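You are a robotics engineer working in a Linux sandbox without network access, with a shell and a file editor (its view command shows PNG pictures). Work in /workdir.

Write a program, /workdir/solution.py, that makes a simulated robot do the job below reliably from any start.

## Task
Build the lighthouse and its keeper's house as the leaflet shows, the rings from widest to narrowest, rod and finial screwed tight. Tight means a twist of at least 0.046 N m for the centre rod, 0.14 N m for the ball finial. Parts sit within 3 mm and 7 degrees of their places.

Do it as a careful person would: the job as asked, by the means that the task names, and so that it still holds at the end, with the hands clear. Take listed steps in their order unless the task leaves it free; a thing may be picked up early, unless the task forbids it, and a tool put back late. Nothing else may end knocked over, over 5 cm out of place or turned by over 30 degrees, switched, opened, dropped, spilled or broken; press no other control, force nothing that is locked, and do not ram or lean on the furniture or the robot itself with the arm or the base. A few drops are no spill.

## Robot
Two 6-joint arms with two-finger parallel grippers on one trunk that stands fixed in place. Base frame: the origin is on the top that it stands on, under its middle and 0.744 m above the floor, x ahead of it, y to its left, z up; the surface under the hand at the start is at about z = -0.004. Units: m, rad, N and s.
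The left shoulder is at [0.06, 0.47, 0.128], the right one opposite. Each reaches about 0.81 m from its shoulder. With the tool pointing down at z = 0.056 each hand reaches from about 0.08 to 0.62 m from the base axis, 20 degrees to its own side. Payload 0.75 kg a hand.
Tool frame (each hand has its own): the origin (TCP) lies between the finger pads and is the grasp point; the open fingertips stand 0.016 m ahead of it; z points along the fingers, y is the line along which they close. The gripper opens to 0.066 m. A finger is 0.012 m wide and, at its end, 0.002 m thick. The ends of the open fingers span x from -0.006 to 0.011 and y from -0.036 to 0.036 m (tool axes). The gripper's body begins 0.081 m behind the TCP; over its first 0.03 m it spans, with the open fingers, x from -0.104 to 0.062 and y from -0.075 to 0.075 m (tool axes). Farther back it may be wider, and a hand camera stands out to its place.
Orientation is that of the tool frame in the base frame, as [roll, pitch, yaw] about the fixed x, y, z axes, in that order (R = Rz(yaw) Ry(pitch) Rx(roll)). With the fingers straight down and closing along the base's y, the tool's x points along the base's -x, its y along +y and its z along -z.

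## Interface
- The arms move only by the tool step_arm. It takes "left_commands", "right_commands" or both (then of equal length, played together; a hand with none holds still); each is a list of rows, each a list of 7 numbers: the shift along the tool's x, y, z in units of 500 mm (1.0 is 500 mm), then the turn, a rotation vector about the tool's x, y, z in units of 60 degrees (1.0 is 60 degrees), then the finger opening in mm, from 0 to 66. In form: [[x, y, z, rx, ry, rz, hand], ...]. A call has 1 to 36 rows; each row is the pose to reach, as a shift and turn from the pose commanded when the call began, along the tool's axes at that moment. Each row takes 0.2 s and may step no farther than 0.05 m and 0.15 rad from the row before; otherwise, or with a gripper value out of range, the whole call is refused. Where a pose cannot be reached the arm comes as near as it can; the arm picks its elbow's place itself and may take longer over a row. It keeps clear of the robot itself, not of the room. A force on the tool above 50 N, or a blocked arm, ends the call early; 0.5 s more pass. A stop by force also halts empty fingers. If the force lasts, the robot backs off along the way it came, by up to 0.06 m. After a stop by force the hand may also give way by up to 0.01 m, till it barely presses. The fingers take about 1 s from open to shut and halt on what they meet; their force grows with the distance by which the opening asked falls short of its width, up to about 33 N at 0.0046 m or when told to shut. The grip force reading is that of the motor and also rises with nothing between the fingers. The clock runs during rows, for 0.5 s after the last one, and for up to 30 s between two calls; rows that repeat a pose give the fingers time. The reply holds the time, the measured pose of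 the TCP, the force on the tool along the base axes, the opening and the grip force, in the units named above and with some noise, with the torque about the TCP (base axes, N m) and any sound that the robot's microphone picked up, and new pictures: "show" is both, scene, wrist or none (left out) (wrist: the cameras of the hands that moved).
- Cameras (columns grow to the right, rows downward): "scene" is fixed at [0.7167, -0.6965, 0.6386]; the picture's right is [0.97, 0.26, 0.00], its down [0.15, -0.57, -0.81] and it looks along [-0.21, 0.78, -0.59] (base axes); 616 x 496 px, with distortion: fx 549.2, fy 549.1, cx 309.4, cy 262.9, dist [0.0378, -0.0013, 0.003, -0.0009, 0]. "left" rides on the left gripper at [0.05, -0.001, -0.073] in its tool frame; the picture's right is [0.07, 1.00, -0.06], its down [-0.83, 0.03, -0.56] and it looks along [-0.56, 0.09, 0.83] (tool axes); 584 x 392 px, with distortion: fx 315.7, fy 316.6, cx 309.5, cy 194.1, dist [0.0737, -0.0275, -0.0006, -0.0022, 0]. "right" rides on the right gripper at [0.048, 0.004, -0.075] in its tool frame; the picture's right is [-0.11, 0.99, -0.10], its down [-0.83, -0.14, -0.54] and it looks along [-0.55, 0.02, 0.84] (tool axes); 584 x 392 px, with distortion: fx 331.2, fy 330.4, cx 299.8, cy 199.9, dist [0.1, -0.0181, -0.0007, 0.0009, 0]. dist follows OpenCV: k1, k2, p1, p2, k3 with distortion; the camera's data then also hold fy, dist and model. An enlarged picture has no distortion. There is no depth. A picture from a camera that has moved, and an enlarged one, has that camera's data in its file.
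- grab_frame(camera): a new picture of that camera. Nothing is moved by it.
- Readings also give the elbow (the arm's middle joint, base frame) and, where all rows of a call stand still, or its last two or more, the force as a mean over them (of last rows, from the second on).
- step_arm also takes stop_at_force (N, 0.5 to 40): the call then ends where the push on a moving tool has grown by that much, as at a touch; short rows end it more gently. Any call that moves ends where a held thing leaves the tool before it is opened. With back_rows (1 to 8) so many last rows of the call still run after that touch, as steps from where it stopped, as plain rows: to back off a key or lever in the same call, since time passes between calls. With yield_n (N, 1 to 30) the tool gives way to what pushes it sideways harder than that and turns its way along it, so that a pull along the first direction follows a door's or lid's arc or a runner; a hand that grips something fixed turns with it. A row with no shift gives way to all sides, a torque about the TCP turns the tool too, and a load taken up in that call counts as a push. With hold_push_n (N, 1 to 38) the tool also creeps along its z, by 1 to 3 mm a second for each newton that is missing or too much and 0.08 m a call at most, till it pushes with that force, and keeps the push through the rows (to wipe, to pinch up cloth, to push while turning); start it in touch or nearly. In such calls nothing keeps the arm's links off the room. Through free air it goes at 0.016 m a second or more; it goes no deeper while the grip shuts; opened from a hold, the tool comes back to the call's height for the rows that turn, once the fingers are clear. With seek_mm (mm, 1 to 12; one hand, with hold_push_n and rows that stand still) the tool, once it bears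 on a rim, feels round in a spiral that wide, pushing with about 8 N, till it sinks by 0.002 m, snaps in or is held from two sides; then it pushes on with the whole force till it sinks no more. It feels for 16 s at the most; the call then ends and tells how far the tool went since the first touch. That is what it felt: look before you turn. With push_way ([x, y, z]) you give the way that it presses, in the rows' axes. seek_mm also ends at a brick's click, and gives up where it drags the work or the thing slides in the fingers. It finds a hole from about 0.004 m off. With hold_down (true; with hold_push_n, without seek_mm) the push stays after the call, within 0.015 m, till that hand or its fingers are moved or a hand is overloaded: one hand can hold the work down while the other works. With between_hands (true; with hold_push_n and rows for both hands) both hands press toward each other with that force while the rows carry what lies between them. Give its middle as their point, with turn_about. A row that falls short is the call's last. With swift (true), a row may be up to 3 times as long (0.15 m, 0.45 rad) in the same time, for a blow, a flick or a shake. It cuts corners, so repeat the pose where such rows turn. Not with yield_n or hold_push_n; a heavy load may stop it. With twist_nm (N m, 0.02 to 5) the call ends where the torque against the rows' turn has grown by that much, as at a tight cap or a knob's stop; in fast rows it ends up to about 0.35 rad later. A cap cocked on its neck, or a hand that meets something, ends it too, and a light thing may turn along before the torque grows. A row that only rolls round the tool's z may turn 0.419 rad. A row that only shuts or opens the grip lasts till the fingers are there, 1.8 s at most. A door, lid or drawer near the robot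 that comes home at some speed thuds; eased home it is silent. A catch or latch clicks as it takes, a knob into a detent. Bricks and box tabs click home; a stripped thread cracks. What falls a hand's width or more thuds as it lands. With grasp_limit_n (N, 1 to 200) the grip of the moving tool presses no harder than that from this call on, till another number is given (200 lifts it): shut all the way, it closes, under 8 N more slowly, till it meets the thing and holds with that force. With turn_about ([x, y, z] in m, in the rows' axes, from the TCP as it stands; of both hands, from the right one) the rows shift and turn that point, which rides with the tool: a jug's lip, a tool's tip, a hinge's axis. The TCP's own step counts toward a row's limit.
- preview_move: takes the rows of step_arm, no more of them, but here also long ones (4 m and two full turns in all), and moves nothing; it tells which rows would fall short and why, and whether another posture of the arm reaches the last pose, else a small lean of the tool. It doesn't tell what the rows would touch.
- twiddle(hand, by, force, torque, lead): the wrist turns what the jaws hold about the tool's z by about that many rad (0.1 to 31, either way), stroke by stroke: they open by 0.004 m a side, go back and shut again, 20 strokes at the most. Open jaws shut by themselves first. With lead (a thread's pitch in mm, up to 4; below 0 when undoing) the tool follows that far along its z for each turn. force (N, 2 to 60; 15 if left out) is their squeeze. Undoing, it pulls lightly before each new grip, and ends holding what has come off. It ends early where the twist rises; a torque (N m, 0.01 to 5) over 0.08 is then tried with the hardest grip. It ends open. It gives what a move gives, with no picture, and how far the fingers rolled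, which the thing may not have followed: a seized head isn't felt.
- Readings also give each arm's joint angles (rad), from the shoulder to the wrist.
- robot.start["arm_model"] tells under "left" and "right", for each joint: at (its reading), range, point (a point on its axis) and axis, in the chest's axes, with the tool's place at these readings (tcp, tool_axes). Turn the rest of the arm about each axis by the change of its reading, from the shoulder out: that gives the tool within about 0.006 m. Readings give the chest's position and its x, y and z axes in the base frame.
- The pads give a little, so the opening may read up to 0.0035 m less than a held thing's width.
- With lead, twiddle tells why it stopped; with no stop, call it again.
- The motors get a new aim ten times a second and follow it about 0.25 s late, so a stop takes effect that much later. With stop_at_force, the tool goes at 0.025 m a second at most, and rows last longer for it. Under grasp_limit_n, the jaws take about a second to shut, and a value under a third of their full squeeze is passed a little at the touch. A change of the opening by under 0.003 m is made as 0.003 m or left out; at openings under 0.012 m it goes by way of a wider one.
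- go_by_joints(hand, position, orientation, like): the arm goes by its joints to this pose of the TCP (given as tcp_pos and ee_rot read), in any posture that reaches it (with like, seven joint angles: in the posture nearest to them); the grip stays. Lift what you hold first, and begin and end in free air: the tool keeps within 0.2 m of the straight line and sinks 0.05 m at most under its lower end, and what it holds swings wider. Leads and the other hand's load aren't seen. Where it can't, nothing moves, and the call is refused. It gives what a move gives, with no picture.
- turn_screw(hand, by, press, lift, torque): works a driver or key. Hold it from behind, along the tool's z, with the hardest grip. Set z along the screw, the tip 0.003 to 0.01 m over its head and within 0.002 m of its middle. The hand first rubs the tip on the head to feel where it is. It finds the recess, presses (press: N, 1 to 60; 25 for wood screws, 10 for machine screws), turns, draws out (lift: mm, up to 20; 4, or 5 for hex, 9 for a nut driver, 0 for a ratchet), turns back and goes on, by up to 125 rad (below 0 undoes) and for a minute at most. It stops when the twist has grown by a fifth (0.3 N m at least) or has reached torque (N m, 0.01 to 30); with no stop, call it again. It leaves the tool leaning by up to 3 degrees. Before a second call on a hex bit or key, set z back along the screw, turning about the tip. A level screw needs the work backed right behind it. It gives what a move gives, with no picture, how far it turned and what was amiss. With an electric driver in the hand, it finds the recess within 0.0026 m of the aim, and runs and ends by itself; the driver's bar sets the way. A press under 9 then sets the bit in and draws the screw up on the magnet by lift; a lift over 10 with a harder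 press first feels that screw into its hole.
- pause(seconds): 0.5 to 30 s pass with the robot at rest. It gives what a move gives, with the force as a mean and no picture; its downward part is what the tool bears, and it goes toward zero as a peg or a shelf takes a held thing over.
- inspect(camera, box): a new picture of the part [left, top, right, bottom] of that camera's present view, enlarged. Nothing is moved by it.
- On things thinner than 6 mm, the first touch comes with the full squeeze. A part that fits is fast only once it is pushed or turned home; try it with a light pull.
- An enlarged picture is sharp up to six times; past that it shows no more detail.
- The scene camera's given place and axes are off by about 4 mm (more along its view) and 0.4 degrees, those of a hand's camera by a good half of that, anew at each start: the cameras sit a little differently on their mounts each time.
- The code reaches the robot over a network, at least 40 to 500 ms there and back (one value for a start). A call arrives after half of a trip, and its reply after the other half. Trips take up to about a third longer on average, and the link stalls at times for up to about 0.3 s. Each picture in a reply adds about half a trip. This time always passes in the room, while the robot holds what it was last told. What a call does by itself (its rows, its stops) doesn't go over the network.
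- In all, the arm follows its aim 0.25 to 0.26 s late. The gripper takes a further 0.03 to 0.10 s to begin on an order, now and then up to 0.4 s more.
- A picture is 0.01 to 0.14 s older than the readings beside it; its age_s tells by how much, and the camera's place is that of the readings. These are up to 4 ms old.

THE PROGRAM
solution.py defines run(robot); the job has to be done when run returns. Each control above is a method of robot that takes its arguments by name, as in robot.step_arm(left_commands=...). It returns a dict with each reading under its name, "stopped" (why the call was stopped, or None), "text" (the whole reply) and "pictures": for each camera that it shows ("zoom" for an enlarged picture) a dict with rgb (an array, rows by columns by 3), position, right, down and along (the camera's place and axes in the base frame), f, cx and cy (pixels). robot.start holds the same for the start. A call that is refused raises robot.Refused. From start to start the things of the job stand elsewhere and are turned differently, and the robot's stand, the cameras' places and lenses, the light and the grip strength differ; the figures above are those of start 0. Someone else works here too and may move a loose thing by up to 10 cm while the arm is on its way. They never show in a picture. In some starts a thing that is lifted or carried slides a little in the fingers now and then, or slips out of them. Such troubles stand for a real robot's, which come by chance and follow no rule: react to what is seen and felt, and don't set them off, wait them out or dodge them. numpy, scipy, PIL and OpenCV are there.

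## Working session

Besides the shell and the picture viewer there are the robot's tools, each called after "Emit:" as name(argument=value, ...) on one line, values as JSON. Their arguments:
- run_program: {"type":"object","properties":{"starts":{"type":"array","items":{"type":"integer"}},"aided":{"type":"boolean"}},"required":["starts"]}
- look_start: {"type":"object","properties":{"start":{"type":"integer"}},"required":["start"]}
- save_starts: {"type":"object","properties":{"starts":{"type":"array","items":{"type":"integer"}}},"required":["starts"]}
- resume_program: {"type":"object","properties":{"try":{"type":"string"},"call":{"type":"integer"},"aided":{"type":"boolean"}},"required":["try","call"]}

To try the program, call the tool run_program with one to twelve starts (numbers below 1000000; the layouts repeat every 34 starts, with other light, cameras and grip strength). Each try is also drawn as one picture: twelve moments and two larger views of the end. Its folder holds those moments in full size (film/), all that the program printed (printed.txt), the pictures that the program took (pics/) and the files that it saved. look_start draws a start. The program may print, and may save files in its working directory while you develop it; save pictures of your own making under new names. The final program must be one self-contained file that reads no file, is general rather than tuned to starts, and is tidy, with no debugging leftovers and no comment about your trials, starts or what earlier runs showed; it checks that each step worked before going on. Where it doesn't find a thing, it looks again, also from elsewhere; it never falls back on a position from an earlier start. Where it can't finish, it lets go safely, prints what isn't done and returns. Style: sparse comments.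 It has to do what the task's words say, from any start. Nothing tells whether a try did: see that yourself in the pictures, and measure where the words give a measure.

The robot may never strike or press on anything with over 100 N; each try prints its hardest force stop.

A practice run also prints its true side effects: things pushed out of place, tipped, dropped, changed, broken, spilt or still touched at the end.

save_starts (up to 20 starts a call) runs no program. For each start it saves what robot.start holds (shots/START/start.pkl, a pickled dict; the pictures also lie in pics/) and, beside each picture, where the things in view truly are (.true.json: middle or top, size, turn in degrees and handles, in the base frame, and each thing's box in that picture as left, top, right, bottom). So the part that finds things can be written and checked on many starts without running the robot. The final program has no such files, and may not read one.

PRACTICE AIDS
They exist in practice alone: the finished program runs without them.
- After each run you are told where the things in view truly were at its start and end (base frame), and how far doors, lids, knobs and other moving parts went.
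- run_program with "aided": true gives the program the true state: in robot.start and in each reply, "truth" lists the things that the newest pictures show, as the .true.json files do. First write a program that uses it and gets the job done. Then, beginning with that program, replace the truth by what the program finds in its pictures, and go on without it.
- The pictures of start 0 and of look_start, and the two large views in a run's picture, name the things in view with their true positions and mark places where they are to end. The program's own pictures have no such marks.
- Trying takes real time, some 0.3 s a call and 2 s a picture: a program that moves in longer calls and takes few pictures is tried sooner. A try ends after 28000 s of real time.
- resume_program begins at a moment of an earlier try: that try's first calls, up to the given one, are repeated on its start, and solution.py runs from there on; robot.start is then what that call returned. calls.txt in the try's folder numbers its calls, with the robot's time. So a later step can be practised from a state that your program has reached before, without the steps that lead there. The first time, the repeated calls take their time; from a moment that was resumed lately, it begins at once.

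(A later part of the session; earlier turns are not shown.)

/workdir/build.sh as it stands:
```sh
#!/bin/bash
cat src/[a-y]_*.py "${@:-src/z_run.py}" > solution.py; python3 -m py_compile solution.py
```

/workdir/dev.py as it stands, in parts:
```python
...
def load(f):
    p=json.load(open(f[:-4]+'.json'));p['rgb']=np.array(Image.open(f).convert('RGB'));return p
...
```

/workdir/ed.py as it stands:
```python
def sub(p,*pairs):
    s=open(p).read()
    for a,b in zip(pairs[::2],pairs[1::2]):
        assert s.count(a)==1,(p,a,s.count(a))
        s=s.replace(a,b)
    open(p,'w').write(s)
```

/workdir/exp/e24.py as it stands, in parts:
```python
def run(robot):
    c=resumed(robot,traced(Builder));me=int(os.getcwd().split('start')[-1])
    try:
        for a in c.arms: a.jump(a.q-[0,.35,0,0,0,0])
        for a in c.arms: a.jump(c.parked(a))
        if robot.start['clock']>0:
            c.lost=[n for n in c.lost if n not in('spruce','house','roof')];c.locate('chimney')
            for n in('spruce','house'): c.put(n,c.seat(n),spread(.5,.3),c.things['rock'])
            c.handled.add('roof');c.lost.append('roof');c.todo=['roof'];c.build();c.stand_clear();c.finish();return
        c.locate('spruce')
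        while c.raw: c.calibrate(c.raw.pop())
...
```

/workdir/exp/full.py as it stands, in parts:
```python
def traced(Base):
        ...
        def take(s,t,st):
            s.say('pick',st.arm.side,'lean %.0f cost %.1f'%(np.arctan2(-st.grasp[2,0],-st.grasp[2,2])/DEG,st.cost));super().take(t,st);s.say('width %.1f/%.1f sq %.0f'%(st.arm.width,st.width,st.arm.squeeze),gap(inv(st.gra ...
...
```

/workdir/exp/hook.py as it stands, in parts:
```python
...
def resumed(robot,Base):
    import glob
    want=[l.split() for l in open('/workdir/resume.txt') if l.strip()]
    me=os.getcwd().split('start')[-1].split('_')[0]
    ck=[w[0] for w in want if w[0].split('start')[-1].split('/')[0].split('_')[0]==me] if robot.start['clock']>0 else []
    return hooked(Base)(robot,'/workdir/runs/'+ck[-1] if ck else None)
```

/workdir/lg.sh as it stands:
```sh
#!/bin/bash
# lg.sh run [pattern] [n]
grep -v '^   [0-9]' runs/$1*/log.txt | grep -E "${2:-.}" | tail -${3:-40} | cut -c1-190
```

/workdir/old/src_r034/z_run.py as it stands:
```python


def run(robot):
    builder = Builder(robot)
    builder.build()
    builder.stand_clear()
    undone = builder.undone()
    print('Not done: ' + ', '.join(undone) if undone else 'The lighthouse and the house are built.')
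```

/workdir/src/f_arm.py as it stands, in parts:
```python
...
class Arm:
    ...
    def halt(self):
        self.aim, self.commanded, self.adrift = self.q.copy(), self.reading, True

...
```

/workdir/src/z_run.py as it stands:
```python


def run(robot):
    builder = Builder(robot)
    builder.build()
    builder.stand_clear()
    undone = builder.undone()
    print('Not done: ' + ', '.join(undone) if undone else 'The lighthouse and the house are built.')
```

```bash
cd /workdir && grep -h examined runs/039_*/log.txt; ./py - <<'EOF'
import ed
ed.sub('exp/e24.py',"    c=resumed(robot,traced(Builder));me=int(os.getcwd().split('start')[-1])\n",
"""    me=int(os.getcwd().split('start')[-1]);now=robot.start
    if now['clock']>0: robot.start=pickle.load(open(f'/workdir/pano/{me}.pkl','rb'))['start']
    c=resumed(robot,traced(Builder));robot.start=now
    for a in c.arms: a.take(now);a.halt()
""")
EOF
./build.sh exp/hook.py exp/full.py exp/e24.py
```

```text
#75 t148 r179 examined spruce tilt 106 -> 104
#75 t162 r190 examined spruce tilt 105 -> 104
#141 t289 r382 examined house tilt 1 -> 0
```

Emit:
resume_program(try="037_start74", call=316, aided=true)

```text
start 74: the program ran to its end; ended at 1136 s after 165 calls; force stops 0; side effects: none; picture: runs/040_start74/film.png
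truly, at the start (base frame, m): rock base middle [0.427, -0.028, 0.016], turned 118.0 degrees; tower ring middle [0.478, -0.405, 0.013], turned -12.0 degrees; tower ring middle [0.59, -0.182, 0.013], turned -124.0 degrees; tower ring middle [0.431, -0.242, 0.013], turned 47.0 degrees; tower ring middle [0.449, 0.125, 0.013], turned 42.0 degrees; tower ring middle [0.64, -0.318, 0.013], turned -167.0 degrees; tower ring middle [0.653, -0.097, 0.013], turned 68.0 degrees; tower ring middle [0.335, 0.196, 0.013], turned 167.0 degrees; gallery middle [0.379, -0.353, 0.004], turned -164.0 degrees; beacon lens middle [0.434, 0.401, 0.005], turned 130.0 degrees; lamp glazing middle [0.562, 0.3, 0.016], turned -18.0 degrees; tower roof middle [0.694, -0.281, 0.01], turned -77.0 degrees; keeper house middle [0.378, 0.329, 0.02], turned -98.0 degrees; house roof middle [0.366, 0.125, 0.015], turned 95.0 degrees; chimney middle [0.593, 0.223, 0.011], turned 32.0 degrees; toy spruce middle [0.542, -0.274, 0.03], turned -70.0 degrees
truly, at the end (base frame, m): rock base middle [0.429, -0.032, 0.015], turned 118.0 degrees; tower ring middle [0.478, -0.405, 0.013], turned -12.0 degrees; tower ring middle [0.59, -0.182, 0.013], turned -124.0 degrees; tower ring middle [0.429, -0.243, 0.013], turned 46.0 degrees; tower ring middle [0.449, 0.125, 0.013], turned 42.0 degrees; tower ring middle [0.64, -0.318, 0.013], turned -167.0 degrees; tower ring middle [0.653, -0.097, 0.013], turned 68.0 degrees; tower ring middle [0.335, 0.196, 0.013], turned 167.0 degrees; gallery middle [0.379, -0.353, 0.004], turned -164.0 degrees; beacon lens middle [0.434, 0.401, 0.005], turned 130.0 degrees; lamp glazing middle [0.562, 0.3, 0.016], turned -18.0 degrees; tower roof middle [0.694, -0.281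, 0.01], turned -77.0 degrees; keeper house middle [0.455, -0.055, 0.038], turned -62.0 degrees; house roof middle [0.455, -0.055, 0.063], turned 118.0 degrees; chimney middle [0.593, 0.223, 0.011], turned 32.0 degrees; toy spruce middle [0.446, -0.122, 0.047], turned 80.0 degrees
Lost: lost sight of the roof
The roof is in place, 0.3 mm off.
```

```bash
cd /workdir && ./lg.sh 040_start74 'pick|width|SETB|exam|DONE' | cut -c1-100; ./build.sh && python3 lint.py && cp solution.py old/solution_r041.py && rm -rf old/src_r041 && cp -r src old/src_r041 && head -30 solution.py && grep -n "open(\|pickle\|truth\|import" solution.py
```

```text
#54 t868 r209 examined roof tilt 131 -> 24
#54 t868 r210 pick left lean -42 cost 0.6
#64 t913 r227 SETBACK lost sight of the roof < step take take
#86 t977 r349 examined roof tilt 16 -> 26
#86 t977 r351 pick left lean 30 cost 0.9
#96 t1023 r371 width 52.9/54.1 sq 33 [-1.1 -0.1  1.2  0.4 -0.4 -0.2]
#108 t1043 r400 pick right lean 30 cost 0.7
#116 t1065 r421 width 53.1/54.1 sq 33 [-0.4 -0.1 -1.5  0.2  0.  -0.2]
#162 t1121 r530 DONE roof [0. 0. 0.] rock [425.7 -32.1] 118.7
attr? min 666
attr? max 666
unused: []
long: []
import contextlib
import copy
import itertools
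from functools import cached_property, lru_cache
from types import SimpleNamespace

import cv2
import numpy as np
from scipy.linalg import block_diag
from scipy.spatial import ConvexHull
from scipy.spatial.transform import Rotation

MM = 0.001
DEG = np.pi / 180
EX, EY, EZ = np.eye(3)


def unit(v):
    v = np.asarray(v, float)
    return v / np.maximum(np.linalg.norm(v, axis=-1, keepdims=True), 1e-12)


def norm(v):
    return float(np.linalg.norm(v))


def wrap(a):
    return (a + np.pi) % (2 * np.pi) - np.pi


1:import contextlib
2:import copy
3:import itertools
4:from functools import cached_property, lru_cache
5:from types import SimpleNamespace
7:import cv2
8:import numpy as np
9:from scipy.linalg import block_diag
10:from scipy.spatial import ConvexHull
11:from scipy.spatial.transform import Rotation
```

Emit:
run_program(starts=[216,217,218,219,220,221,222,223,224,225,226,227])

```text
start 216: the program ran to its end; ended at 2046 s after 1038 calls; force stops 0; side effects: none; picture: runs/041_start216/film.png
truly, at the start (base frame, m): rock base middle [0.451, 0.069, 0.014], turned 115.0 degrees; tower ring middle [0.59, -0.343, 0.008], turned -67.0 degrees; tower ring middle [0.388, 0.211, 0.011], turned 180.0 degrees; tower ring middle [0.354, 0.398, 0.011], turned 89.0 degrees; tower ring middle [0.596, -0.147, 0.011], turned 0.0 degrees; tower ring middle [0.423, -0.2, 0.011], turned 96.0 degrees; tower ring middle [0.7, -0.105, 0.009], turned -7.0 degrees; tower ring middle [0.361, 0.288, 0.011], turned -107.0 degrees; gallery middle [0.443, -0.262, 0.008], turned 25.0 degrees; beacon lens middle [0.656, 0.009, 0.01], turned -104.0 degrees; lamp glazing middle [0.44, 0.445, 0.014], turned -30.0 degrees; tower roof middle [0.714,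 -0.184, 0.006], turned -110.0 degrees; keeper house middle [0.256, 0.306, 0.013], turned 143.0 degrees; house roof middle [0.439, -0.124, 0.013], turned 116.0 degrees; chimney middle [0.55, 0.368, 0.01], turned 146.0 degrees; toy spruce middle [0.629, -0.243, 0.028], turned -45.0 degrees
truly, at the end (base frame, m): rock base middle [0.451, 0.073, 0.014], turned 117.0 degrees; tower ring middle [0.427, 0.121, 0.028], turned 132.0 degrees; tower ring middle [0.427, 0.12, 0.051], turned -148.0 degrees; tower ring middle [0.427, 0.121, 0.074], turned 12.0 degrees; tower ring middle [0.427, 0.121, 0.096], turned -32.0 degrees; tower ring middle [0.427, 0.12, 0.119], turned 19.0 degrees; tower ring middle [0.427, 0.121, 0.142], turned 38.0 degrees; tower ring middle [0.427, 0.121, 0.165], turned 153.0 degrees; gallery middle [0.427, 0.121, 0.185], turned -27.0 degrees; beacon lens middle [0.427, 0.121, 0.195], turned -62.0 degrees; lamp glazing middle [0.427, 0.121, 0.196], turned -167.0 degrees; tower roof middle [0.427, 0.121, 0.219], turned -81.0 degrees; keeper house middle [0.475, 0.05, 0.036], turned -63.0 degrees; house roof middle [0.476, 0.05, 0.061], turned 117.0 degrees; chimney middle [0.475, 0.049, 0.077], turned 59.0 degrees; toy spruce middle [0.464, -0.016, 0.045], turned -60.0 degrees
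The spruce is in place, 0.4 mm off.
The house is in place, 0.8 mm off.
The roof is in place, 0.3 mm off.
The chimney is in place, 0.4 mm off.
The rod has had 7.7 turns, the last with twists of [-0.01, 0.14, 0.11, 0.15] N m.
The rod is in place, 1.0 mm off.
The ring 1 is in place, 1.2 mm off.
The ring 2 is in place, 0.4 mm off.
The ring 3 is in place, 0.7 mm off.
The ring 4 is in place, 0.6 mm off.
The ring 5 is in place, 0.9 mm off.
The ring 6 is in place, 0.9 mm off.
The ring 7 is in place, 1.1 mm off.
The gallery is in place, 0.9 mm off.
The lens is in place, 0.8 mm off.
The glazing is in place, 0.3 mm off.
The cap is in place, 0.7 mm off.
The finial has had 7.6 turns, the last with twists of [0.15, 0.21, 0.25] N m.
The finial is in place, 1.0 mm off.
The lighthouse and the house are built.

start 217: the program ran to its end; ended at 1890 s after 929 calls; force stops 0; side effects: none; picture: runs/041_start217/film.png
truly, at the start (base frame, m): rock base middle [0.404, 0.067, 0.018], turned 98.0 degrees; tower ring middle [0.368, 0.404, 0.015], turned -113.0 degrees; tower ring middle [0.256, 0.304, 0.009], turned -117.0 degrees; tower ring middle [0.49, -0.246, 0.015], turned -49.0 degrees; tower ring middle [0.347, -0.193, 0.015], turned 115.0 degrees; tower ring middle [0.576, 0.103, 0.015], turned -151.0 degrees; tower ring middle [0.563, -0.224, 0.015], turned 56.0 degrees; tower ring middle [0.494, 0.481, 0.012], turned -45.0 degrees; gallery middle [0.36, -0.126, 0.012], turned 68.0 degrees; beacon lens middle [0.478, 0.406, 0.013], turned 33.0 degrees; lamp glazing middle [0.353, 0.258, 0.018], turned 94.0 degrees; tower roof middle [0.602, 0.026, 0.012], turned 107.0 degrees; keeper house middle [0.27, 0.376, 0.02], turned -147.0 degrees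; house roof middle [0.318, -0.315, 0.011], turned -85.0 degrees; chimney middle [0.582, 0.268, 0.013], turned -105.0 degrees; toy spruce middle [0.395, -0.338, 0.032], turned 0.0 degrees
truly, at the end (base frame, m): rock base middle [0.4, 0.072, 0.018], turned 99.0 degrees; tower ring middle [0.392, 0.124, 0.032], turned -123.0 degrees; tower ring middle [0.392, 0.124, 0.054], turned -81.0 degrees; tower ring middle [0.392, 0.124, 0.077], turned -76.0 degrees; tower ring middle [0.392, 0.124, 0.099], turned 57.0 degrees; tower ring middle [0.392, 0.125, 0.122], turned -174.0 degrees; tower ring middle [0.392, 0.124, 0.144], turned 34.0 degrees; tower ring middle [0.393, 0.125, 0.167], turned 160.0 degrees; gallery middle [0.392, 0.124, 0.186], turned 94.0 degrees; beacon lens middle [0.392, 0.124, 0.197], turned -84.0 degrees; lamp glazing middle [0.392, 0.124, 0.198], turned 145.0 degrees; tower roof middle [0.392, 0.125, 0.22], turned 171.0 degrees; keeper house middle [0.417, 0.042, 0.039], turned -81.0 degrees; house roof middle [0.417, 0.042, 0.064], turned -81.0 degrees; chimney middle [0.417, 0.042, 0.08], turned 150.0 degrees; toy spruce middle [0.386, -0.016, 0.049], turned 63.0 degrees
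The spruce is in place, 0.3 mm off.
The house is in place, 0.7 mm off.
The roof is in place, 0.6 mm off.
The chimney is in place, 0.3 mm off.
Setback: the right arm was stopped: stopped in row 7 (right hand): the held thing left the tool; the commanded pose is now the measured one
Lost: lost sight of the rod
The rod has had 7.2 turns, the last with twists of [0.19, 0.22] N m.
The rod is in place, 1.2 mm off.
The ring 1 is in place, 0.9 mm off.
The ring 2 is in place, 0.1 mm off.
The ring 3 is in place, 0.4 mm off.
The ring 4 is in place, 0.7 mm off.
The ring 5 is in place, 0.8 mm off.
The ring 6 is in place, 0.7 mm off.
The ring 7 is in place, 0.8 mm off.
The gallery is in place, 1.1 mm off.
The lens is in place, 1.2 mm off.
The glazing is in place, 0.5 mm off.
The cap is in place, 0.5 mm off.
The finial has had 6.4 turns, the last with twists of [0.11, 0.3, 0.43] N m.
The finial is in place, 4.6 mm off.
The lighthouse and the house are built.

start 218: the program ran to its end; ended at 1852 s after 953 calls; force stops 0; side effects: none; picture: runs/041_start218/film.png
truly, at the start (base frame, m): rock base middle [0.422, 0.043, 0.015], turned 101.0 degrees; tower ring middle [0.618, -0.313, 0.012], turned -56.0 degrees; tower ring middle [0.646, -0.176, 0.012], turned -48.0 degrees; tower ring middle [0.454, -0.214, 0.012], turned 54.0 degrees; tower ring middle [0.376, 0.209, 0.012], turned -117.0 degrees; tower ring middle [0.603, 0.105, 0.012], turned -4.0 degrees; tower ring middle [0.661, -0.071, 0.01], turned 99.0 degrees; tower ring middle [0.401, 0.393, 0.012], turned 157.0 degrees; gallery middle [0.427, -0.11, 0.009], turned 142.0 degrees; beacon lens middle [0.469, 0.435, 0.011], turned -30.0 degrees; lamp glazing middle [0.24, 0.329,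 0.009], turned -18.0 degrees; tower roof middle [0.443, 0.3, 0.009], turned -6.0 degrees; keeper house middle [0.314, 0.387, 0.019], turned -126.0 degrees; house roof middle [0.38, -0.331, 0.009], turned -89.0 degrees; chimney middle [0.565, 0.313, 0.011], turned -151.0 degrees; toy spruce middle [0.48, -0.309, 0.029], turned -119.0 degrees
truly, at the end (base frame, m): rock base middle [0.422, 0.048, 0.015], turned 100.0 degrees; tower ring middle [0.413, 0.1, 0.029], turned -46.0 degrees; tower ring middle [0.413, 0.1, 0.051], turned -32.0 degrees; tower ring middle [0.413, 0.1, 0.073], turned 95.0 degrees; tower ring middle [0.413, 0.1, 0.095], turned -63.0 degrees; tower ring middle [0.413, 0.1, 0.118], turned -36.0 degrees; tower ring middle [0.413, 0.1, 0.14], turned 139.0 degrees; tower ring middle [0.413, 0.1, 0.162], turned -163.0 degrees; gallery middle [0.413, 0.1, 0.182], turned 97.0 degrees; beacon lens middle [0.413, 0.1, 0.192], turned -6.0 degrees; lamp glazing middle [0.413, 0.1, 0.193], turned 66.0 degrees; tower roof middle [0.413, 0.1, 0.215], turned 45.0 degrees; keeper house middle [0.438, 0.02, 0.036], turned -80.0 degrees; house roof middle [0.438, 0.02, 0.061], turned -80.0 degrees; chimney middle [0.438, 0.02, 0.076], turned -159.0 degrees; toy spruce middle [0.409, -0.039, 0.045], turned -115.0 degrees
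The spruce is in place, 0.5 mm off.
The house is in place, 0.5 mm off.
The roof is in place, 0.8 mm off.
The chimney is in place, 0.5 mm off.
The rod has had 6.3 turns, the last with twists of [0.0, 0.04, 0.2, 0.14, 0.12] N m.
The rod is in place, 0.8 mm off.
The ring 1 is in place, 1.4 mm off.
The ring 2 is in place, 0.5 mm off.
The ring 3 is in place, 0.5 mm off.
The ring 4 is in place, 1.0 mm off.
The ring 5 is in place, 1.0 mm off.
The ring 6 is in place, 0.8 mm off.
The ring 7 is in place, 1.0 mm off.
The gallery is in place, 0.9 mm off.
The lens is in place, 1.1 mm off.
The glazing is in place, 0.3 mm off.
The cap is in place, 0.6 mm off.
The finial has had 6.2 turns, the last with twists of [0.02, 0.06, 0.03, 0.12, 0.22, 0.34] N m.
The finial is in place, 1.1 mm off.
The lighthouse and the house are built.

start 219: the program ran to its end; ended at 1991 s after 1061 calls; force stops 0; side effects: none; picture: runs/041_start219/film.png
truly, at the start (base frame, m): rock base middle [0.435, -0.012, 0.01], turned 99.0 degrees; tower ring middle [0.709, -0.288, 0.005], turned -53.0 degrees; tower ring middle [0.319, 0.293, 0.001], turned 15.0 degrees; tower ring middle [0.378, -0.31, 0.001], turned -137.0 degrees; tower ring middle [0.616, 0.333, 0.007], turned 17.0 degrees; tower ring middle [0.525, -0.16, 0.007], turned 161.0 degrees; tower ring middle [0.433, 0.158, 0.007], turned -73.0 degrees; tower ring middle [0.611, -0.213, 0.007], turned -129.0 degrees; gallery middle [0.412, -0.206, 0.004], turned 157.0 degrees; beacon lens middle [0.557, 0.044, 0.006], turned 140.0 degrees; lamp glazing middle [0.639, 0.177, 0.01], turned -113.0 degrees; tower roof middle [0.564, -0.332, 0.004], turned 12.0 degrees; keeper house middle [0.403, 0.249, 0.015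], turned 18.0 degrees; house roof middle [0.458, -0.34, 0.009], turned -9.0 degrees; chimney middle [0.481, 0.302, 0.006], turned 140.0 degrees; toy spruce middle [0.65, -0.408, 0.018], turned -56.0 degrees
truly, at the end (base frame, m): rock base middle [0.442, -0.008, 0.01], turned 95.0 degrees; tower ring middle [0.438, 0.044, 0.024], turned 29.0 degrees; tower ring middle [0.438, 0.044, 0.046], turned -22.0 degrees; tower ring middle [0.437, 0.044, 0.069], turned -36.0 degrees; tower ring middle [0.437, 0.044, 0.091], turned -60.0 degrees; tower ring middle [0.437, 0.044, 0.114], turned 135.0 degrees; tower ring middle [0.437, 0.044, 0.136], turned -40.0 degrees; tower ring middle [0.437, 0.044, 0.159], turned -56.0 degrees; gallery middle [0.437, 0.044, 0.179], turned 96.0 degrees; beacon lens middle [0.437, 0.044, 0.189], turned 170.0 degrees; lamp glazing middle [0.437, 0.045, 0.19], turned -135.0 degrees; tower roof middle [0.437, 0.044, 0.212], turned 117.0 degrees; keeper house middle [0.456, -0.039, 0.031], turned -85.0 degrees; house roof middle [0.456, -0.038, 0.056], turned -85.0 degrees; chimney middle [0.456, -0.038, 0.072], turned 162.0 degrees; toy spruce middle [0.422, -0.096, 0.041], turned 62.0 degrees
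The spruce is in place, 0.2 mm off.
The house is in place, 0.8 mm off.
The roof is in place, 0.3 mm off.
The chimney is in place, 0.7 mm off.
The rod has had 6.8 turns, the last with twists of [0.02, 0.02, 0.1, 0.1, 0.12, 0.07] N m.
The rod is in place, 0.5 mm off.
The ring 1 is in place, 0.5 mm off.
The ring 2 is in place, 0.7 mm off.
The ring 3 is in place, 0.6 mm off.
The ring 4 is in place, 1.0 mm off.
The ring 5 is in place, 0.6 mm off.
The ring 6 is in place, 1.0 mm off.
The ring 7 is in place, 0.7 mm off.
The gallery is in place, 0.9 mm off.
The lens is in place, 1.3 mm off.
The glazing is in place, 0.7 mm off.
The cap is in place, 0.7 mm off.
The finial has had 6.8 turns, the last with twists of [0.23, 0.32, 0.19] N m.
The finial is in place, 1.2 mm off.
The lighthouse and the house are built.

start 220: the program ran to its end; ended at 2093 s after 1118 calls; force stops 0; side effects: none; picture: runs/041_start220/film.png
truly, at the start (base frame, m): rock base middle [0.465, -0.039, 0.014], turned 75.0 degrees; tower ring middle [0.516, -0.369, 0.011], turned 82.0 degrees; tower ring middle [0.481, 0.256, 0.011], turned -31.0 degrees; tower ring middle [0.325, -0.322, 0.006], turned 146.0 degrees; tower ring middle [0.411, 0.134, 0.011], turned -173.0 degrees; tower ring middle [0.492, -0.209, 0.011], turned -54.0 degrees; tower ring middle [0.421, -0.285, 0.011], turned 13.0 degrees; tower ring middle [0.644, 0.123, 0.011], turned -165.0 degrees; gallery middle [0.408, -0.202, 0.009], turned -29.0 degrees; beacon lens middle [0.561, 0.34, 0.01], turned -127.0 degrees; lamp glazing middle [0.339, 0.233, 0.009], turned 38.0 degrees; tower roof middle [0.643, -0.247, 0.009], turned 119.0 degrees; keeper house middle [0.395, 0.299, 0.019], turned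 95.0 degrees; house roof middle [0.338, -0.42, 0.012], turned 129.0 degrees; chimney middle [0.645, 0.034, 0.01], turned 51.0 degrees; toy spruce middle [0.66, -0.342, 0.023], turned -26.0 degrees
truly, at the end (base frame, m): rock base middle [0.476, -0.039, 0.014], turned 70.0 degrees; tower ring middle [0.494, 0.01, 0.028], turned -3.0 degrees; tower ring middle [0.494, 0.011, 0.051], turned 62.0 degrees; tower ring middle [0.494, 0.011, 0.074], turned 72.0 degrees; tower ring middle [0.495, 0.011, 0.097], turned -100.0 degrees; tower ring middle [0.495, 0.01, 0.119], turned -103.0 degrees; tower ring middle [0.494, 0.011, 0.142], turned -61.0 degrees; tower ring middle [0.494, 0.011, 0.165], turned 156.0 degrees; gallery middle [0.495, 0.011, 0.184], turned -134.0 degrees; beacon lens middle [0.494, 0.011, 0.195], turned 118.0 degrees; lamp glazing middle [0.495, 0.011, 0.196], turned 86.0 degrees; tower roof middle [0.494, 0.011, 0.218], turned 74.0 degrees; keeper house middle [0.476, -0.073, 0.036], turned 70.0 degrees; house roof middle [0.476, -0.073, 0.061], turned -109.0 degrees; chimney middle [0.477, -0.073, 0.077], turned -11.0 degrees; toy spruce middle [0.421, -0.111, 0.046], turned -27.0 degrees
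The spruce is in place, 0.5 mm off.
The house is in place, 0.4 mm off.
The roof is in place, 0.6 mm off.
The chimney is in place, 0.6 mm off.
The rod has had 6.9 turns, the last with twists of [0.2, 0.1, 0.07] N m.
The rod is in place, 0.6 mm off.
The ring 1 is in place, 0.6 mm off.
The ring 2 is in place, 0.5 mm off.
The ring 3 is in place, 1.0 mm off.
The ring 4 is in place, 0.5 mm off.
The ring 5 is in place, 0.5 mm off.
The ring 6 is in place, 1.0 mm off.
The ring 7 is in place, 0.9 mm off.
The gallery is in place, 0.9 mm off.
The lens is in place, 1.4 mm off.
The glazing is in place, 0.4 mm off.
The cap is in place, 0.7 mm off.
The finial has had 6.6 turns, the last with twists of [0.16, 0.26, 0.35] N m.
The finial is in place, 0.8 mm off.
The lighthouse and the house are built.

start 221: the program ran to its end; ended at 1865 s after 959 calls; force stops 0; side effects: none; picture: runs/041_start221/film.png
truly, at the start (base frame, m): rock base middle [0.44, 0.05, 0.013], turned 92.0 degrees; tower ring middle [0.445, -0.282, 0.011], turned 130.0 degrees; tower ring middle [0.239, 0.369, 0.005], turned -165.0 degrees; tower ring middle [0.455, -0.209, 0.011], turned 15.0 degrees; tower ring middle [0.563, 0.392, 0.011], turned -130.0 degrees; tower ring middle [0.627, 0.001, 0.011], turned -145.0 degrees; tower ring middle [0.398, -0.354, 0.008], turned -44.0 degrees; tower ring middle [0.566, 0.25, 0.011], turned 93.0 degrees; gallery middle [0.343, -0.236, 0.002], turned 56.0 degrees; beacon lens middle [0.584, 0.175, 0.009], turned 95.0 degrees; lamp glazing middle [0.275, 0.289, 0.008], turned 166.0 degrees; tower roof middle [0.539, -0.101, 0.008], turned -70.0 degrees; keeper house middle [0.347, 0.243, 0.018], turned -151.0 degrees; house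 roof middle [0.525, -0.196, 0.013], turned 50.0 degrees; chimney middle [0.491, 0.377, 0.009], turned 126.0 degrees; toy spruce middle [0.649, -0.225, 0.027], turned -120.0 degrees
truly, at the end (base frame, m): rock base middle [0.444, 0.054, 0.013], turned 91.0 degrees; tower ring middle [0.443, 0.106, 0.027], turned 73.0 degrees; tower ring middle [0.443, 0.106, 0.05], turned 91.0 degrees; tower ring middle [0.443, 0.106, 0.072], turned 128.0 degrees; tower ring middle [0.443, 0.106, 0.094], turned 151.0 degrees; tower ring middle [0.443, 0.106, 0.116], turned -92.0 degrees; tower ring middle [0.443, 0.106, 0.138], turned -110.0 degrees; tower ring middle [0.443, 0.106, 0.161], turned 26.0 degrees; gallery middle [0.443, 0.106, 0.18], turned -13.0 degrees; beacon lens middle [0.443, 0.106, 0.191], turned 89.0 degrees; lamp glazing middle [0.443, 0.106, 0.191], turned -102.0 degrees; tower roof middle [0.443, 0.106, 0.213], turned -95.0 degrees; keeper house middle [0.455, 0.023, 0.035], turned 91.0 degrees; house roof middle [0.455, 0.023, 0.059], turned 91.0 degrees; chimney middle [0.454, 0.023, 0.075], turned 38.0 degrees; centre rod middle [0.443, 0.106, 0.124], turned -104.0 degrees
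The spruce is in place, 0.3 mm off.
The house is in place, 0.8 mm off.
The roof is in place, 0.4 mm off.
The chimney is in place, 0.7 mm off.
The rod has had 5.7 turns, the last with twists of [-0.02, 0.17, 0.21] N m.
The rod is in place, 2.3 mm off.
The ring 1 is in place, 7.3 mm off.
The ring 2 is in place, 1.0 mm off.
The ring 3 is in place, 1.0 mm off.
The ring 4 is in place, 1.4 mm off.
The ring 5 is in place, 1.0 mm off.
The ring 6 is in place, 0.9 mm off.
The ring 7 is in place, 0.7 mm off.
The gallery is in place, 0.7 mm off.
The lens is in place, 0.9 mm off.
The glazing is in place, 0.4 mm off.
The cap is in place, 0.2 mm off.
The finial has had 5.8 turns, the last with twists of [0.11, 0.2, 0.28, 0.41] N m.
The finial is in place, 0.7 mm off.
The lighthouse and the house are built.

start 222: the program ran to its end; ended at 2286 s after 1065 calls; force stops 0; side effects: none; picture: runs/041_start222/film.png
truly, at the start (base frame, m): rock base middle [0.419, 0.037, 0.018], turned 88.0 degrees; tower ring middle [0.43, -0.345, 0.016], turned 70.0 degrees; tower ring middle [0.395, 0.29, 0.016], turned 3.0 degrees; tower ring middle [0.36, -0.27, 0.01], turned 56.0 degrees; tower ring middle [0.537, -0.139, 0.016], turned -14.0 degrees; tower ring middle [0.305, 0.218, 0.016], turned 54.0 degrees; tower ring middle [0.607, -0.207, 0.016], turned 0.0 degrees; tower ring middle [0.326, 0.413, 0.016], turned -124.0 degrees; gallery middle [0.406, -0.158, 0.013], turned -18.0 degrees; beacon lens middle [0.452, 0.382, 0.014], turned 73.0 degrees; lamp glazing middle [0.229, 0.262, 0.013], turned -142.0 degrees; tower roof middle [0.55, -0.367, 0.013], turned 69.0 degrees; keeper house middle [0.282, 0.318, 0.023], turned -156.0 degrees; house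 roof middle [0.623, 0.026, 0.018], turned 73.0 degrees; chimney middle [0.529, 0.331, 0.014], turned -26.0 degrees; toy spruce middle [0.48, -0.276, 0.033], turned -51.0 degrees
truly, at the end (base frame, m): rock base middle [0.419, 0.041, 0.018], turned 88.0 degrees; tower ring middle [0.421, 0.096, 0.033], turned 29.0 degrees; tower ring middle [0.421, 0.096, 0.057], turned -175.0 degrees; tower ring middle [0.422, 0.096, 0.08], turned -28.0 degrees; tower ring middle [0.422, 0.097, 0.104], turned -33.0 degrees; tower ring middle [0.422, 0.096, 0.127], turned 118.0 degrees; tower ring middle [0.421, 0.096, 0.15], turned -10.0 degrees; tower ring middle [0.421, 0.096, 0.174], turned 107.0 degrees; gallery middle [0.421, 0.096, 0.194], turned -73.0 degrees; beacon lens middle [0.422, 0.096, 0.206], turned -32.0 degrees; lamp glazing middle [0.421, 0.096, 0.206], turned -39.0 degrees; tower roof middle [0.421, 0.096, 0.23], turned 50.0 degrees; keeper house middle [0.43, 0.008, 0.041], turned -93.0 degrees; house roof middle [0.43, 0.008, 0.067], turned 87.0 degrees; chimney middle [0.43, 0.009, 0.084], turned -130.0 degrees; toy spruce middle [0.387, -0.046, 0.051], turned -48.0 degrees
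The spruce is in place, 0.7 mm off.
The house is in place, 1.0 mm off.
The roof is in place, 0.6 mm off.
The chimney is in place, 0.6 mm off.
The rod has had 6.5 turns, the last with twists of [0.12, 0.11, 0.12, 0.16] N m.
The rod is in place, 0.7 mm off.
The ring 1 is in place, 0.4 mm off.
The ring 2 is in place, 1.3 mm off.
The ring 3 is in place, 0.6 mm off.
The ring 4 is in place, 0.8 mm off.
The ring 5 is in place, 1.1 mm off.
The ring 6 is in place, 1.1 mm off.
The ring 7 is in place, 1.0 mm off.
The gallery is in place, 0.5 mm off.
The lens is in place, 0.8 mm off.
The glazing is in place, 1.4 mm off.
The cap is in place, 0.7 mm off.
The finial has had 6.8 turns, the last with twists of [0.29, 0.4] N m.
The finial is in place, 0.8 mm off.
The lighthouse and the house are built.

start 223: the program ran to its end; ended at 2167 s after 959 calls; force stops 0; side effects: none; picture: runs/041_start223/film.png
truly, at the start (base frame, m): rock base middle [0.471, 0.061, 0.01], turned 98.0 degrees; tower ring middle [0.407, 0.221, 0.007], turned -17.0 degrees; tower ring middle [0.602, -0.253, 0.007], turned 18.0 degrees; tower ring middle [0.347, -0.187, 0.002], turned 134.0 degrees; tower ring middle [0.636, 0.295, 0.007], turned -46.0 degrees; tower ring middle [0.643, -0.192, 0.007], turned 67.0 degrees; tower ring middle [0.488, -0.309, 0.007], turned 119.0 degrees; tower ring middle [0.587, 0.218, 0.007], turned -96.0 degrees; gallery middle [0.41, -0.285, 0.005], turned 102.0 degrees; beacon lens middle [0.627, 0.368, 0.006], turned 130.0 degrees; lamp glazing middle [0.36, 0.341, 0.008], turned 73.0 degrees; tower roof middle [0.571, -0.344, 0.005], turned -47.0 degrees; keeper house middle [0.427, 0.31, 0.015], turned -108.0 degrees; house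 roof middle [0.384, -0.09, 0.01], turned -42.0 degrees; chimney middle [0.451, 0.369, 0.006], turned -132.0 degrees; toy spruce middle [0.663, -0.261, 0.025], turned 14.0 degrees
truly, at the end (base frame, m): rock base middle [0.475, 0.061, 0.01], turned 97.0 degrees; tower ring middle [0.469, 0.116, 0.025], turned 8.0 degrees; tower ring middle [0.468, 0.115, 0.048], turned 105.0 degrees; tower ring middle [0.468, 0.115, 0.071], turned 123.0 degrees; tower ring middle [0.468, 0.115, 0.094], turned -115.0 degrees; tower ring middle [0.468, 0.115, 0.117], turned 58.0 degrees; tower ring middle [0.468, 0.115, 0.14], turned 70.0 degrees; tower ring middle [0.468, 0.115, 0.163], turned -84.0 degrees; gallery middle [0.468, 0.115, 0.184], turned 163.0 degrees; beacon lens middle [0.468, 0.115, 0.195], turned 143.0 degrees; lamp glazing middle [0.467, 0.114, 0.195], turned 159.0 degrees; tower roof middle [0.468, 0.115, 0.218], turned -33.0 degrees; keeper house middle [0.49, 0.031, 0.033], turned -83.0 degrees; house roof middle [0.49, 0.03, 0.058], turned -83.0 degrees; chimney middle [0.49, 0.03, 0.074], turned -95.0 degrees; toy spruce middle [0.456, -0.029, 0.042], turned 64.0 degrees
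The spruce is in place, 0.4 mm off.
The house is in place, 0.5 mm off.
The roof is in place, 0.5 mm off.
The chimney is in place, 0.7 mm off.
The rod has had 7.4 turns, the last with twists of [0.08, 0.32] N m.
The rod is in place, 0.8 mm off.
The ring 1 is in place, 1.6 mm off.
The ring 2 is in place, 0.5 mm off.
The ring 3 is in place, 1.3 mm off.
The ring 4 is in place, 0.7 mm off.
The ring 5 is in place, 0.6 mm off.
The ring 6 is in place, 0.7 mm off.
The ring 7 is in place, 0.9 mm off.
The gallery is in place, 1.0 mm off.
The lens is in place, 1.1 mm off.
The glazing is in place, 2.0 mm off.
The cap is in place, 0.4 mm off.
The finial has had 7.8 turns, the last with twists of [0.25, 0.42] N m.
The finial is in place, 1.2 mm off.
The lighthouse and the house are built.

start 224: the program ran to its end; ended at 1912 s after 960 calls; force stops 0; side effects: none; picture: runs/041_start224/film.png
truly, at the start (base frame, m): rock base middle [0.405, -0.079, 0.013], turned 92.0 degrees; tower ring middle [0.479, -0.355, 0.01], turned 60.0 degrees; tower ring middle [0.383, -0.364, 0.01], turned -55.0 degrees; tower ring middle [0.278, -0.353, 0.005], turned -119.0 degrees; tower ring middle [0.412, 0.131, 0.01], turned -94.0 degrees; tower ring middle [0.601, -0.275, 0.01], turned -43.0 degrees; tower ring middle [0.506, 0.294, 0.01], turned -99.0 degrees; tower ring middle [0.558, -0.46, 0.01], turned 73.0 degrees; gallery middle [0.388, -0.267, 0.007], turned -60.0 degrees; beacon lens middle [0.594, -0.087, 0.009], turned 20.0 degrees; lamp glazing middle [0.272, 0.186, 0.007], turned -37.0 degrees; tower roof middle [0.598, -0.166, 0.007], turned -138.0 degrees; keeper house middle [0.353, 0.235, 0.018], turned -100.0 degrees; house roof middle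 [0.35, 0.133, 0.013], turned 97.0 degrees; chimney middle [0.426, 0.288, 0.009], turned -159.0 degrees; toy spruce middle [0.548, -0.321, 0.027], turned -165.0 degrees
truly, at the end (base frame, m): rock base middle [0.402, -0.069, 0.013], turned 89.0 degrees; tower ring middle [0.402, -0.016, 0.027], turned 136.0 degrees; tower ring middle [0.402, -0.016, 0.05], turned -74.0 degrees; tower ring middle [0.402, -0.016, 0.073], turned 177.0 degrees; tower ring middle [0.403, -0.016, 0.095], turned -77.0 degrees; tower ring middle [0.403, -0.016, 0.118], turned 35.0 degrees; tower ring middle [0.403, -0.016, 0.141], turned -81.0 degrees; tower ring middle [0.403, -0.016, 0.163], turned -174.0 degrees; gallery middle [0.403, -0.016, 0.183], turned 41.0 degrees; beacon lens middle [0.403, -0.016, 0.194], turned 39.0 degrees; lamp glazing middle [0.403, -0.015, 0.195], turned 53.0 degrees; tower roof middle [0.403, -0.016, 0.217], turned -93.0 degrees; keeper house middle [0.413, -0.101, 0.035], turned -91.0 degrees; house roof middle [0.414, -0.102, 0.06], turned 89.0 degrees; chimney middle [0.414, -0.102, 0.076], turned -94.0 degrees; toy spruce middle [0.373, -0.154, 0.044], turned -160.0 degrees
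The spruce is in place, 0.5 mm off.
The house is in place, 0.3 mm off.
The roof is in place, 0.5 mm off.
The chimney is in place, 0.4 mm off.
The rod has had 5.6 turns, the last with twists of [0.02, 0.29, 0.29] N m.
The rod is in place, 0.7 mm off.
The ring 1 is in place, 0.6 mm off.
The ring 2 is in place, 0.7 mm off.
The ring 3 is in place, 0.9 mm off.
The ring 4 is in place, 0.9 mm off.
The ring 5 is in place, 0.8 mm off.
The ring 6 is in place, 1.0 mm off.
The ring 7 is in place, 0.7 mm off.
The gallery is in place, 1.1 mm off.
The lens is in place, 1.3 mm off.
The glazing is in place, 0.9 mm off.
The cap is in place, 1.8 mm off.
The finial has had 5.7 turns, the last with twists of [0.03, -0.02, 0.09, 0.15, 0.31, 0.36] N m.
The finial is in place, 0.5 mm off.
The lighthouse and the house are built.

start 225: the program ran to its end; ended at 2140 s after 1012 calls; force stops 0; side effects: none; picture: runs/041_start225/film.png
truly, at the start (base frame, m): rock base middle [0.422, -0.019, 0.012], turned 105.0 degrees; tower ring middle [0.673, -0.187, 0.007], turned 85.0 degrees; tower ring middle [0.262, 0.231, 0.003], turned 51.0 degrees; tower ring middle [0.461, -0.327, 0.009], turned 14.0 degrees; tower ring middle [0.575, 0.227, 0.009], turned 168.0 degrees; tower ring middle [0.396, -0.444, 0.007], turned -129.0 degrees; tower ring middle [0.54, -0.359, 0.009], turned -87.0 degrees; tower ring middle [0.422, 0.349, 0.009], turned -87.0 degrees; gallery middle [0.354, -0.318, 0.0], turned -43.0 degrees; beacon lens middle [0.619, -0.004, 0.008], turned -99.0 degrees; lamp glazing middle [0.34, 0.219, 0.012], turned 152.0 degrees; tower roof middle [0.648, -0.325, 0.006], turned 154.0 degrees; keeper house middle [0.365, 0.155, 0.017], turned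 -46.0 degrees; house roof middle [0.45, -0.243, 0.012], turned -33.0 degrees; chimney middle [0.531, 0.332, 0.008], turned 8.0 degrees; toy spruce middle [0.532, -0.182, 0.026], turned 145.0 degrees
truly, at the end (base frame, m): rock base middle [0.423, -0.017, 0.012], turned 105.0 degrees; tower ring middle [0.409, 0.035, 0.026], turned 164.0 degrees; tower ring middle [0.41, 0.036, 0.05], turned 142.0 degrees; tower ring middle [0.409, 0.036, 0.073], turned 108.0 degrees; tower ring middle [0.409, 0.035, 0.096], turned 176.0 degrees; tower ring middle [0.409, 0.036, 0.119], turned -97.0 degrees; tower ring middle [0.409, 0.035, 0.142], turned 42.0 degrees; tower ring middle [0.409, 0.035, 0.165], turned -41.0 degrees; gallery middle [0.409, 0.035, 0.186], turned -117.0 degrees; beacon lens middle [0.409, 0.035, 0.197], turned -123.0 degrees; lamp glazing middle [0.409, 0.036, 0.197], turned -139.0 degrees; tower roof middle [0.409, 0.035, 0.22], turned -124.0 degrees; keeper house middle [0.443, -0.046, 0.034], turned 105.0 degrees; house roof middle [0.442, -0.047, 0.06], turned -75.0 degrees; chimney middle [0.442, -0.047, 0.076], turned 27.0 degrees; toy spruce middle [0.417, -0.109, 0.044], turned -98.0 degrees
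The spruce is in place, 0.2 mm off.
The house is in place, 0.9 mm off.
The roof is in place, 0.4 mm off.
The chimney is in place, 0.4 mm off.
The rod has had 6.7 turns, the last with twists of [0.23, 0.24] N m.
The rod is in place, 0.6 mm off.
The ring 1 is in place, 0.6 mm off.
The ring 2 is in place, 0.8 mm off.
The ring 3 is in place, 0.9 mm off.
The ring 4 is in place, 0.9 mm off.
The ring 5 is in place, 0.8 mm off.
The ring 6 is in place, 0.6 mm off.
The ring 7 is in place, 0.8 mm off.
The gallery is in place, 1.0 mm off.
The lens is in place, 1.3 mm off.
The glazing is in place, 1.1 mm off.
The cap is in place, 0.4 mm off.
The finial has had 6.9 turns, the last with twists of [-0.01, -0.05, 0.07, 0.16, 0.3, 0.4] N m.
The finial is in place, 0.8 mm off.
The lighthouse and the house are built.

start 226: the program ran to its end; ended at 2188 s after 1134 calls; force stops 0; side effects: none; picture: runs/041_start226/film.png
truly, at the start (base frame, m): rock base middle [0.461, -0.049, 0.018], turned 71.0 degrees; tower ring middle [0.645, -0.148, 0.015], turned 84.0 degrees; tower ring middle [0.433, -0.226, 0.015], turned -59.0 degrees; tower ring middle [0.416, -0.306, 0.015], turned 70.0 degrees; tower ring middle [0.64, -0.04, 0.015], turned -152.0 degrees; tower ring middle [0.438, -0.452, 0.015], turned 35.0 degrees; tower ring middle [0.344, -0.411, 0.015], turned -51.0 degrees; tower ring middle [0.445, 0.274, 0.015], turned -39.0 degrees; gallery middle [0.454, 0.125, 0.012], turned 21.0 degrees; beacon lens middle [0.466, 0.334, 0.014], turned -180.0 degrees; lamp glazing middle [0.549, 0.218, 0.018], turned -140.0 degrees; tower roof middle [0.658, 0.243, 0.012], turned 28.0 degrees; keeper house middle [0.391, 0.237, 0.023], turned -104.0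 degrees; house roof middle [0.32, -0.308, 0.016], turned -55.0 degrees; chimney middle [0.386, 0.391, 0.005], turned -174.0 degrees; toy spruce middle [0.528, -0.394, 0.033], turned 49.0 degrees
truly, at the end (base frame, m): rock base middle [0.477, -0.049, 0.018], turned 61.0 degrees; tower ring middle [0.504, -0.001, 0.033], turned 26.0 degrees; tower ring middle [0.504, -0.001, 0.057], turned -176.0 degrees; tower ring middle [0.504, -0.001, 0.08], turned 178.0 degrees; tower ring middle [0.504, -0.001, 0.104], turned 176.0 degrees; tower ring middle [0.503, 0.0, 0.128], turned 168.0 degrees; tower ring middle [0.503, -0.001, 0.151], turned 71.0 degrees; tower ring middle [0.503, -0.001, 0.175], turned 10.0 degrees; gallery middle [0.504, -0.001, 0.196], turned 70.0 degrees; beacon lens middle [0.503, -0.001, 0.207], turned -129.0 degrees; lamp glazing middle [0.503, 0.0, 0.208], turned 114.0 degrees; tower roof middle [0.503, -0.001, 0.231], turned 29.0 degrees; keeper house middle [0.471, -0.084, 0.041], turned -119.0 degrees; house roof middle [0.471, -0.083, 0.067], turned 61.0 degrees; chimney middle [0.472, -0.083, 0.084], turned -11.0 degrees; toy spruce middle [0.408, -0.113, 0.051], turned 76.0 degrees
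The spruce is in place, 0.1 mm off.
The house is in place, 0.6 mm off.
The roof is in place, 0.4 mm off.
The chimney is in place, 0.5 mm off.
The rod has had 6.9 turns, the last with twists of [0.2, 0.25] N m.
The rod is in place, 0.6 mm off.
The ring 1 is in place, 1.6 mm off.
The ring 2 is in place, 0.3 mm off.
The ring 3 is in place, 0.9 mm off.
The ring 4 is in place, 1.0 mm off.
The ring 5 is in place, 0.7 mm off.
The ring 6 is in place, 0.5 mm off.
The ring 7 is in place, 0.8 mm off.
The gallery is in place, 1.1 mm off.
The lens is in place, 1.2 mm off.
The glazing is in place, 0.5 mm off.
The cap is in place, 0.4 mm off.
The finial has had 6.6 turns, the last with twists of [0.23, 0.29, 0.43] N m.
The finial is in place, 0.7 mm off.
The lighthouse and the house are built.

start 227: the program ran to its end; ended at 2258 s after 1077 calls; force stops 0; side effects: none; picture: runs/041_start227/film.png
truly, at the start (base frame, m): rock base middle [0.4, -0.112, 0.014], turned 68.0 degrees; tower ring middle [0.535, -0.431, 0.011], turned -14.0 degrees; tower ring middle [0.388, 0.04, 0.011], turned 164.0 degrees; tower ring middle [0.226, -0.373, 0.005], turned -25.0 degrees; tower ring middle [0.409, -0.37, 0.011], turned -148.0 degrees; tower ring middle [0.526, 0.055, 0.011], turned -69.0 degrees; tower ring middle [0.335, -0.558, 0.005], turned -96.0 degrees; tower ring middle [0.408, 0.205, 0.011], turned 57.0 degrees; gallery middle [0.333, -0.353, 0.008], turned -115.0 degrees; beacon lens middle [0.588, -0.059, 0.01], turned 128.0 degrees; lamp glazing middle [0.508, 0.236, 0.014], turned -30.0 degrees; tower roof middle [0.558, -0.307, 0.008], turned -9.0 degrees; keeper house middle [0.31, 0.2, 0.013], turned 34.0 degrees; house roof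 middle [0.308, -0.478, 0.014], turned -60.0 degrees; chimney middle [0.593, 0.114, 0.01], turned -105.0 degrees; toy spruce middle [0.494, -0.499, 0.029], turned 136.0 degrees
truly, at the end (base frame, m): rock base middle [0.4, -0.111, 0.014], turned 68.0 degrees; tower ring middle [0.42, -0.062, 0.029], turned -142.0 degrees; tower ring middle [0.42, -0.061, 0.052], turned -163.0 degrees; tower ring middle [0.42, -0.061, 0.075], turned -77.0 degrees; tower ring middle [0.42, -0.062, 0.098], turned -32.0 degrees; tower ring middle [0.42, -0.061, 0.121], turned -37.0 degrees; tower ring middle [0.42, -0.061, 0.144], turned 56.0 degrees; tower ring middle [0.42, -0.061, 0.167], turned 118.0 degrees; gallery middle [0.42, -0.061, 0.187], turned -11.0 degrees; beacon lens middle [0.42, -0.061, 0.198], turned 148.0 degrees; lamp glazing middle [0.419, -0.061, 0.199], turned 4.0 degrees; tower roof middle [0.42, -0.061, 0.222], turned 58.0 degrees; keeper house middle [0.398, -0.145, 0.036], turned 68.0 degrees; house roof middle [0.398, -0.146, 0.062], turned -112.0 degrees; chimney middle [0.398, -0.146, 0.078], turned -98.0 degrees; toy spruce middle [0.34, -0.181, 0.046], turned -165.0 degrees
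The spruce is in place, 0.5 mm off.
Setback: the left arm was stopped: stopped in row 7 (left hand): the held thing left the tool; the commanded pose is now the measured one
Lost: lost sight of the house
The house is in place, 0.8 mm off.
The roof is in place, 0.5 mm off.
The chimney is in place, 0.5 mm off.
The rod has had 6.5 turns, the last with twists of [-0.0, 0.07, 0.08, 0.11, 0.08, 0.1] N m.
The rod is in place, 0.9 mm off.
The ring 1 is in place, 1.0 mm off.
The ring 2 is in place, 0.5 mm off.
The ring 3 is in place, 1.1 mm off.
The ring 4 is in place, 0.7 mm off.
The ring 5 is in place, 0.9 mm off.
The ring 6 is in place, 1.1 mm off.
The ring 7 is in place, 0.7 mm off.
The gallery is in place, 1.0 mm off.
The lens is in place, 1.5 mm off.
The glazing is in place, 1.0 mm off.
The cap is in place, 0.6 mm off.
The finial has had 6.5 turns, the last with twists of [0.21, 0.22, 0.17, 0.17] N m.
The finial is in place, 1.1 mm off.
The lighthouse and the house are built.
```

```bash
cd /workdir && cmp solution.py old/solution_r041.py && wc solution.py && ls runs | grep 041 && ls runs/041_start217 runs/041_start217/film
```

```text
  2327  14228 116327 solution.py
041_start216
041_start217
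041_start218
041_start219
041_start220
041_start221
041_start222
041_start223
041_start224
041_start225
041_start226
041_start227
runs/041_start217:
calls.txt
film
film.png
pics
printed.txt
solution.py

runs/041_start217/film:
00_0s.png
01_65s.png
02_106s.png
03_183s.png
04_295s.png
05_412s.png
06_655s.png
07_868s.png
08_1104s.png
09_1363s.png
10_1609s.png
11_1890s.png
```

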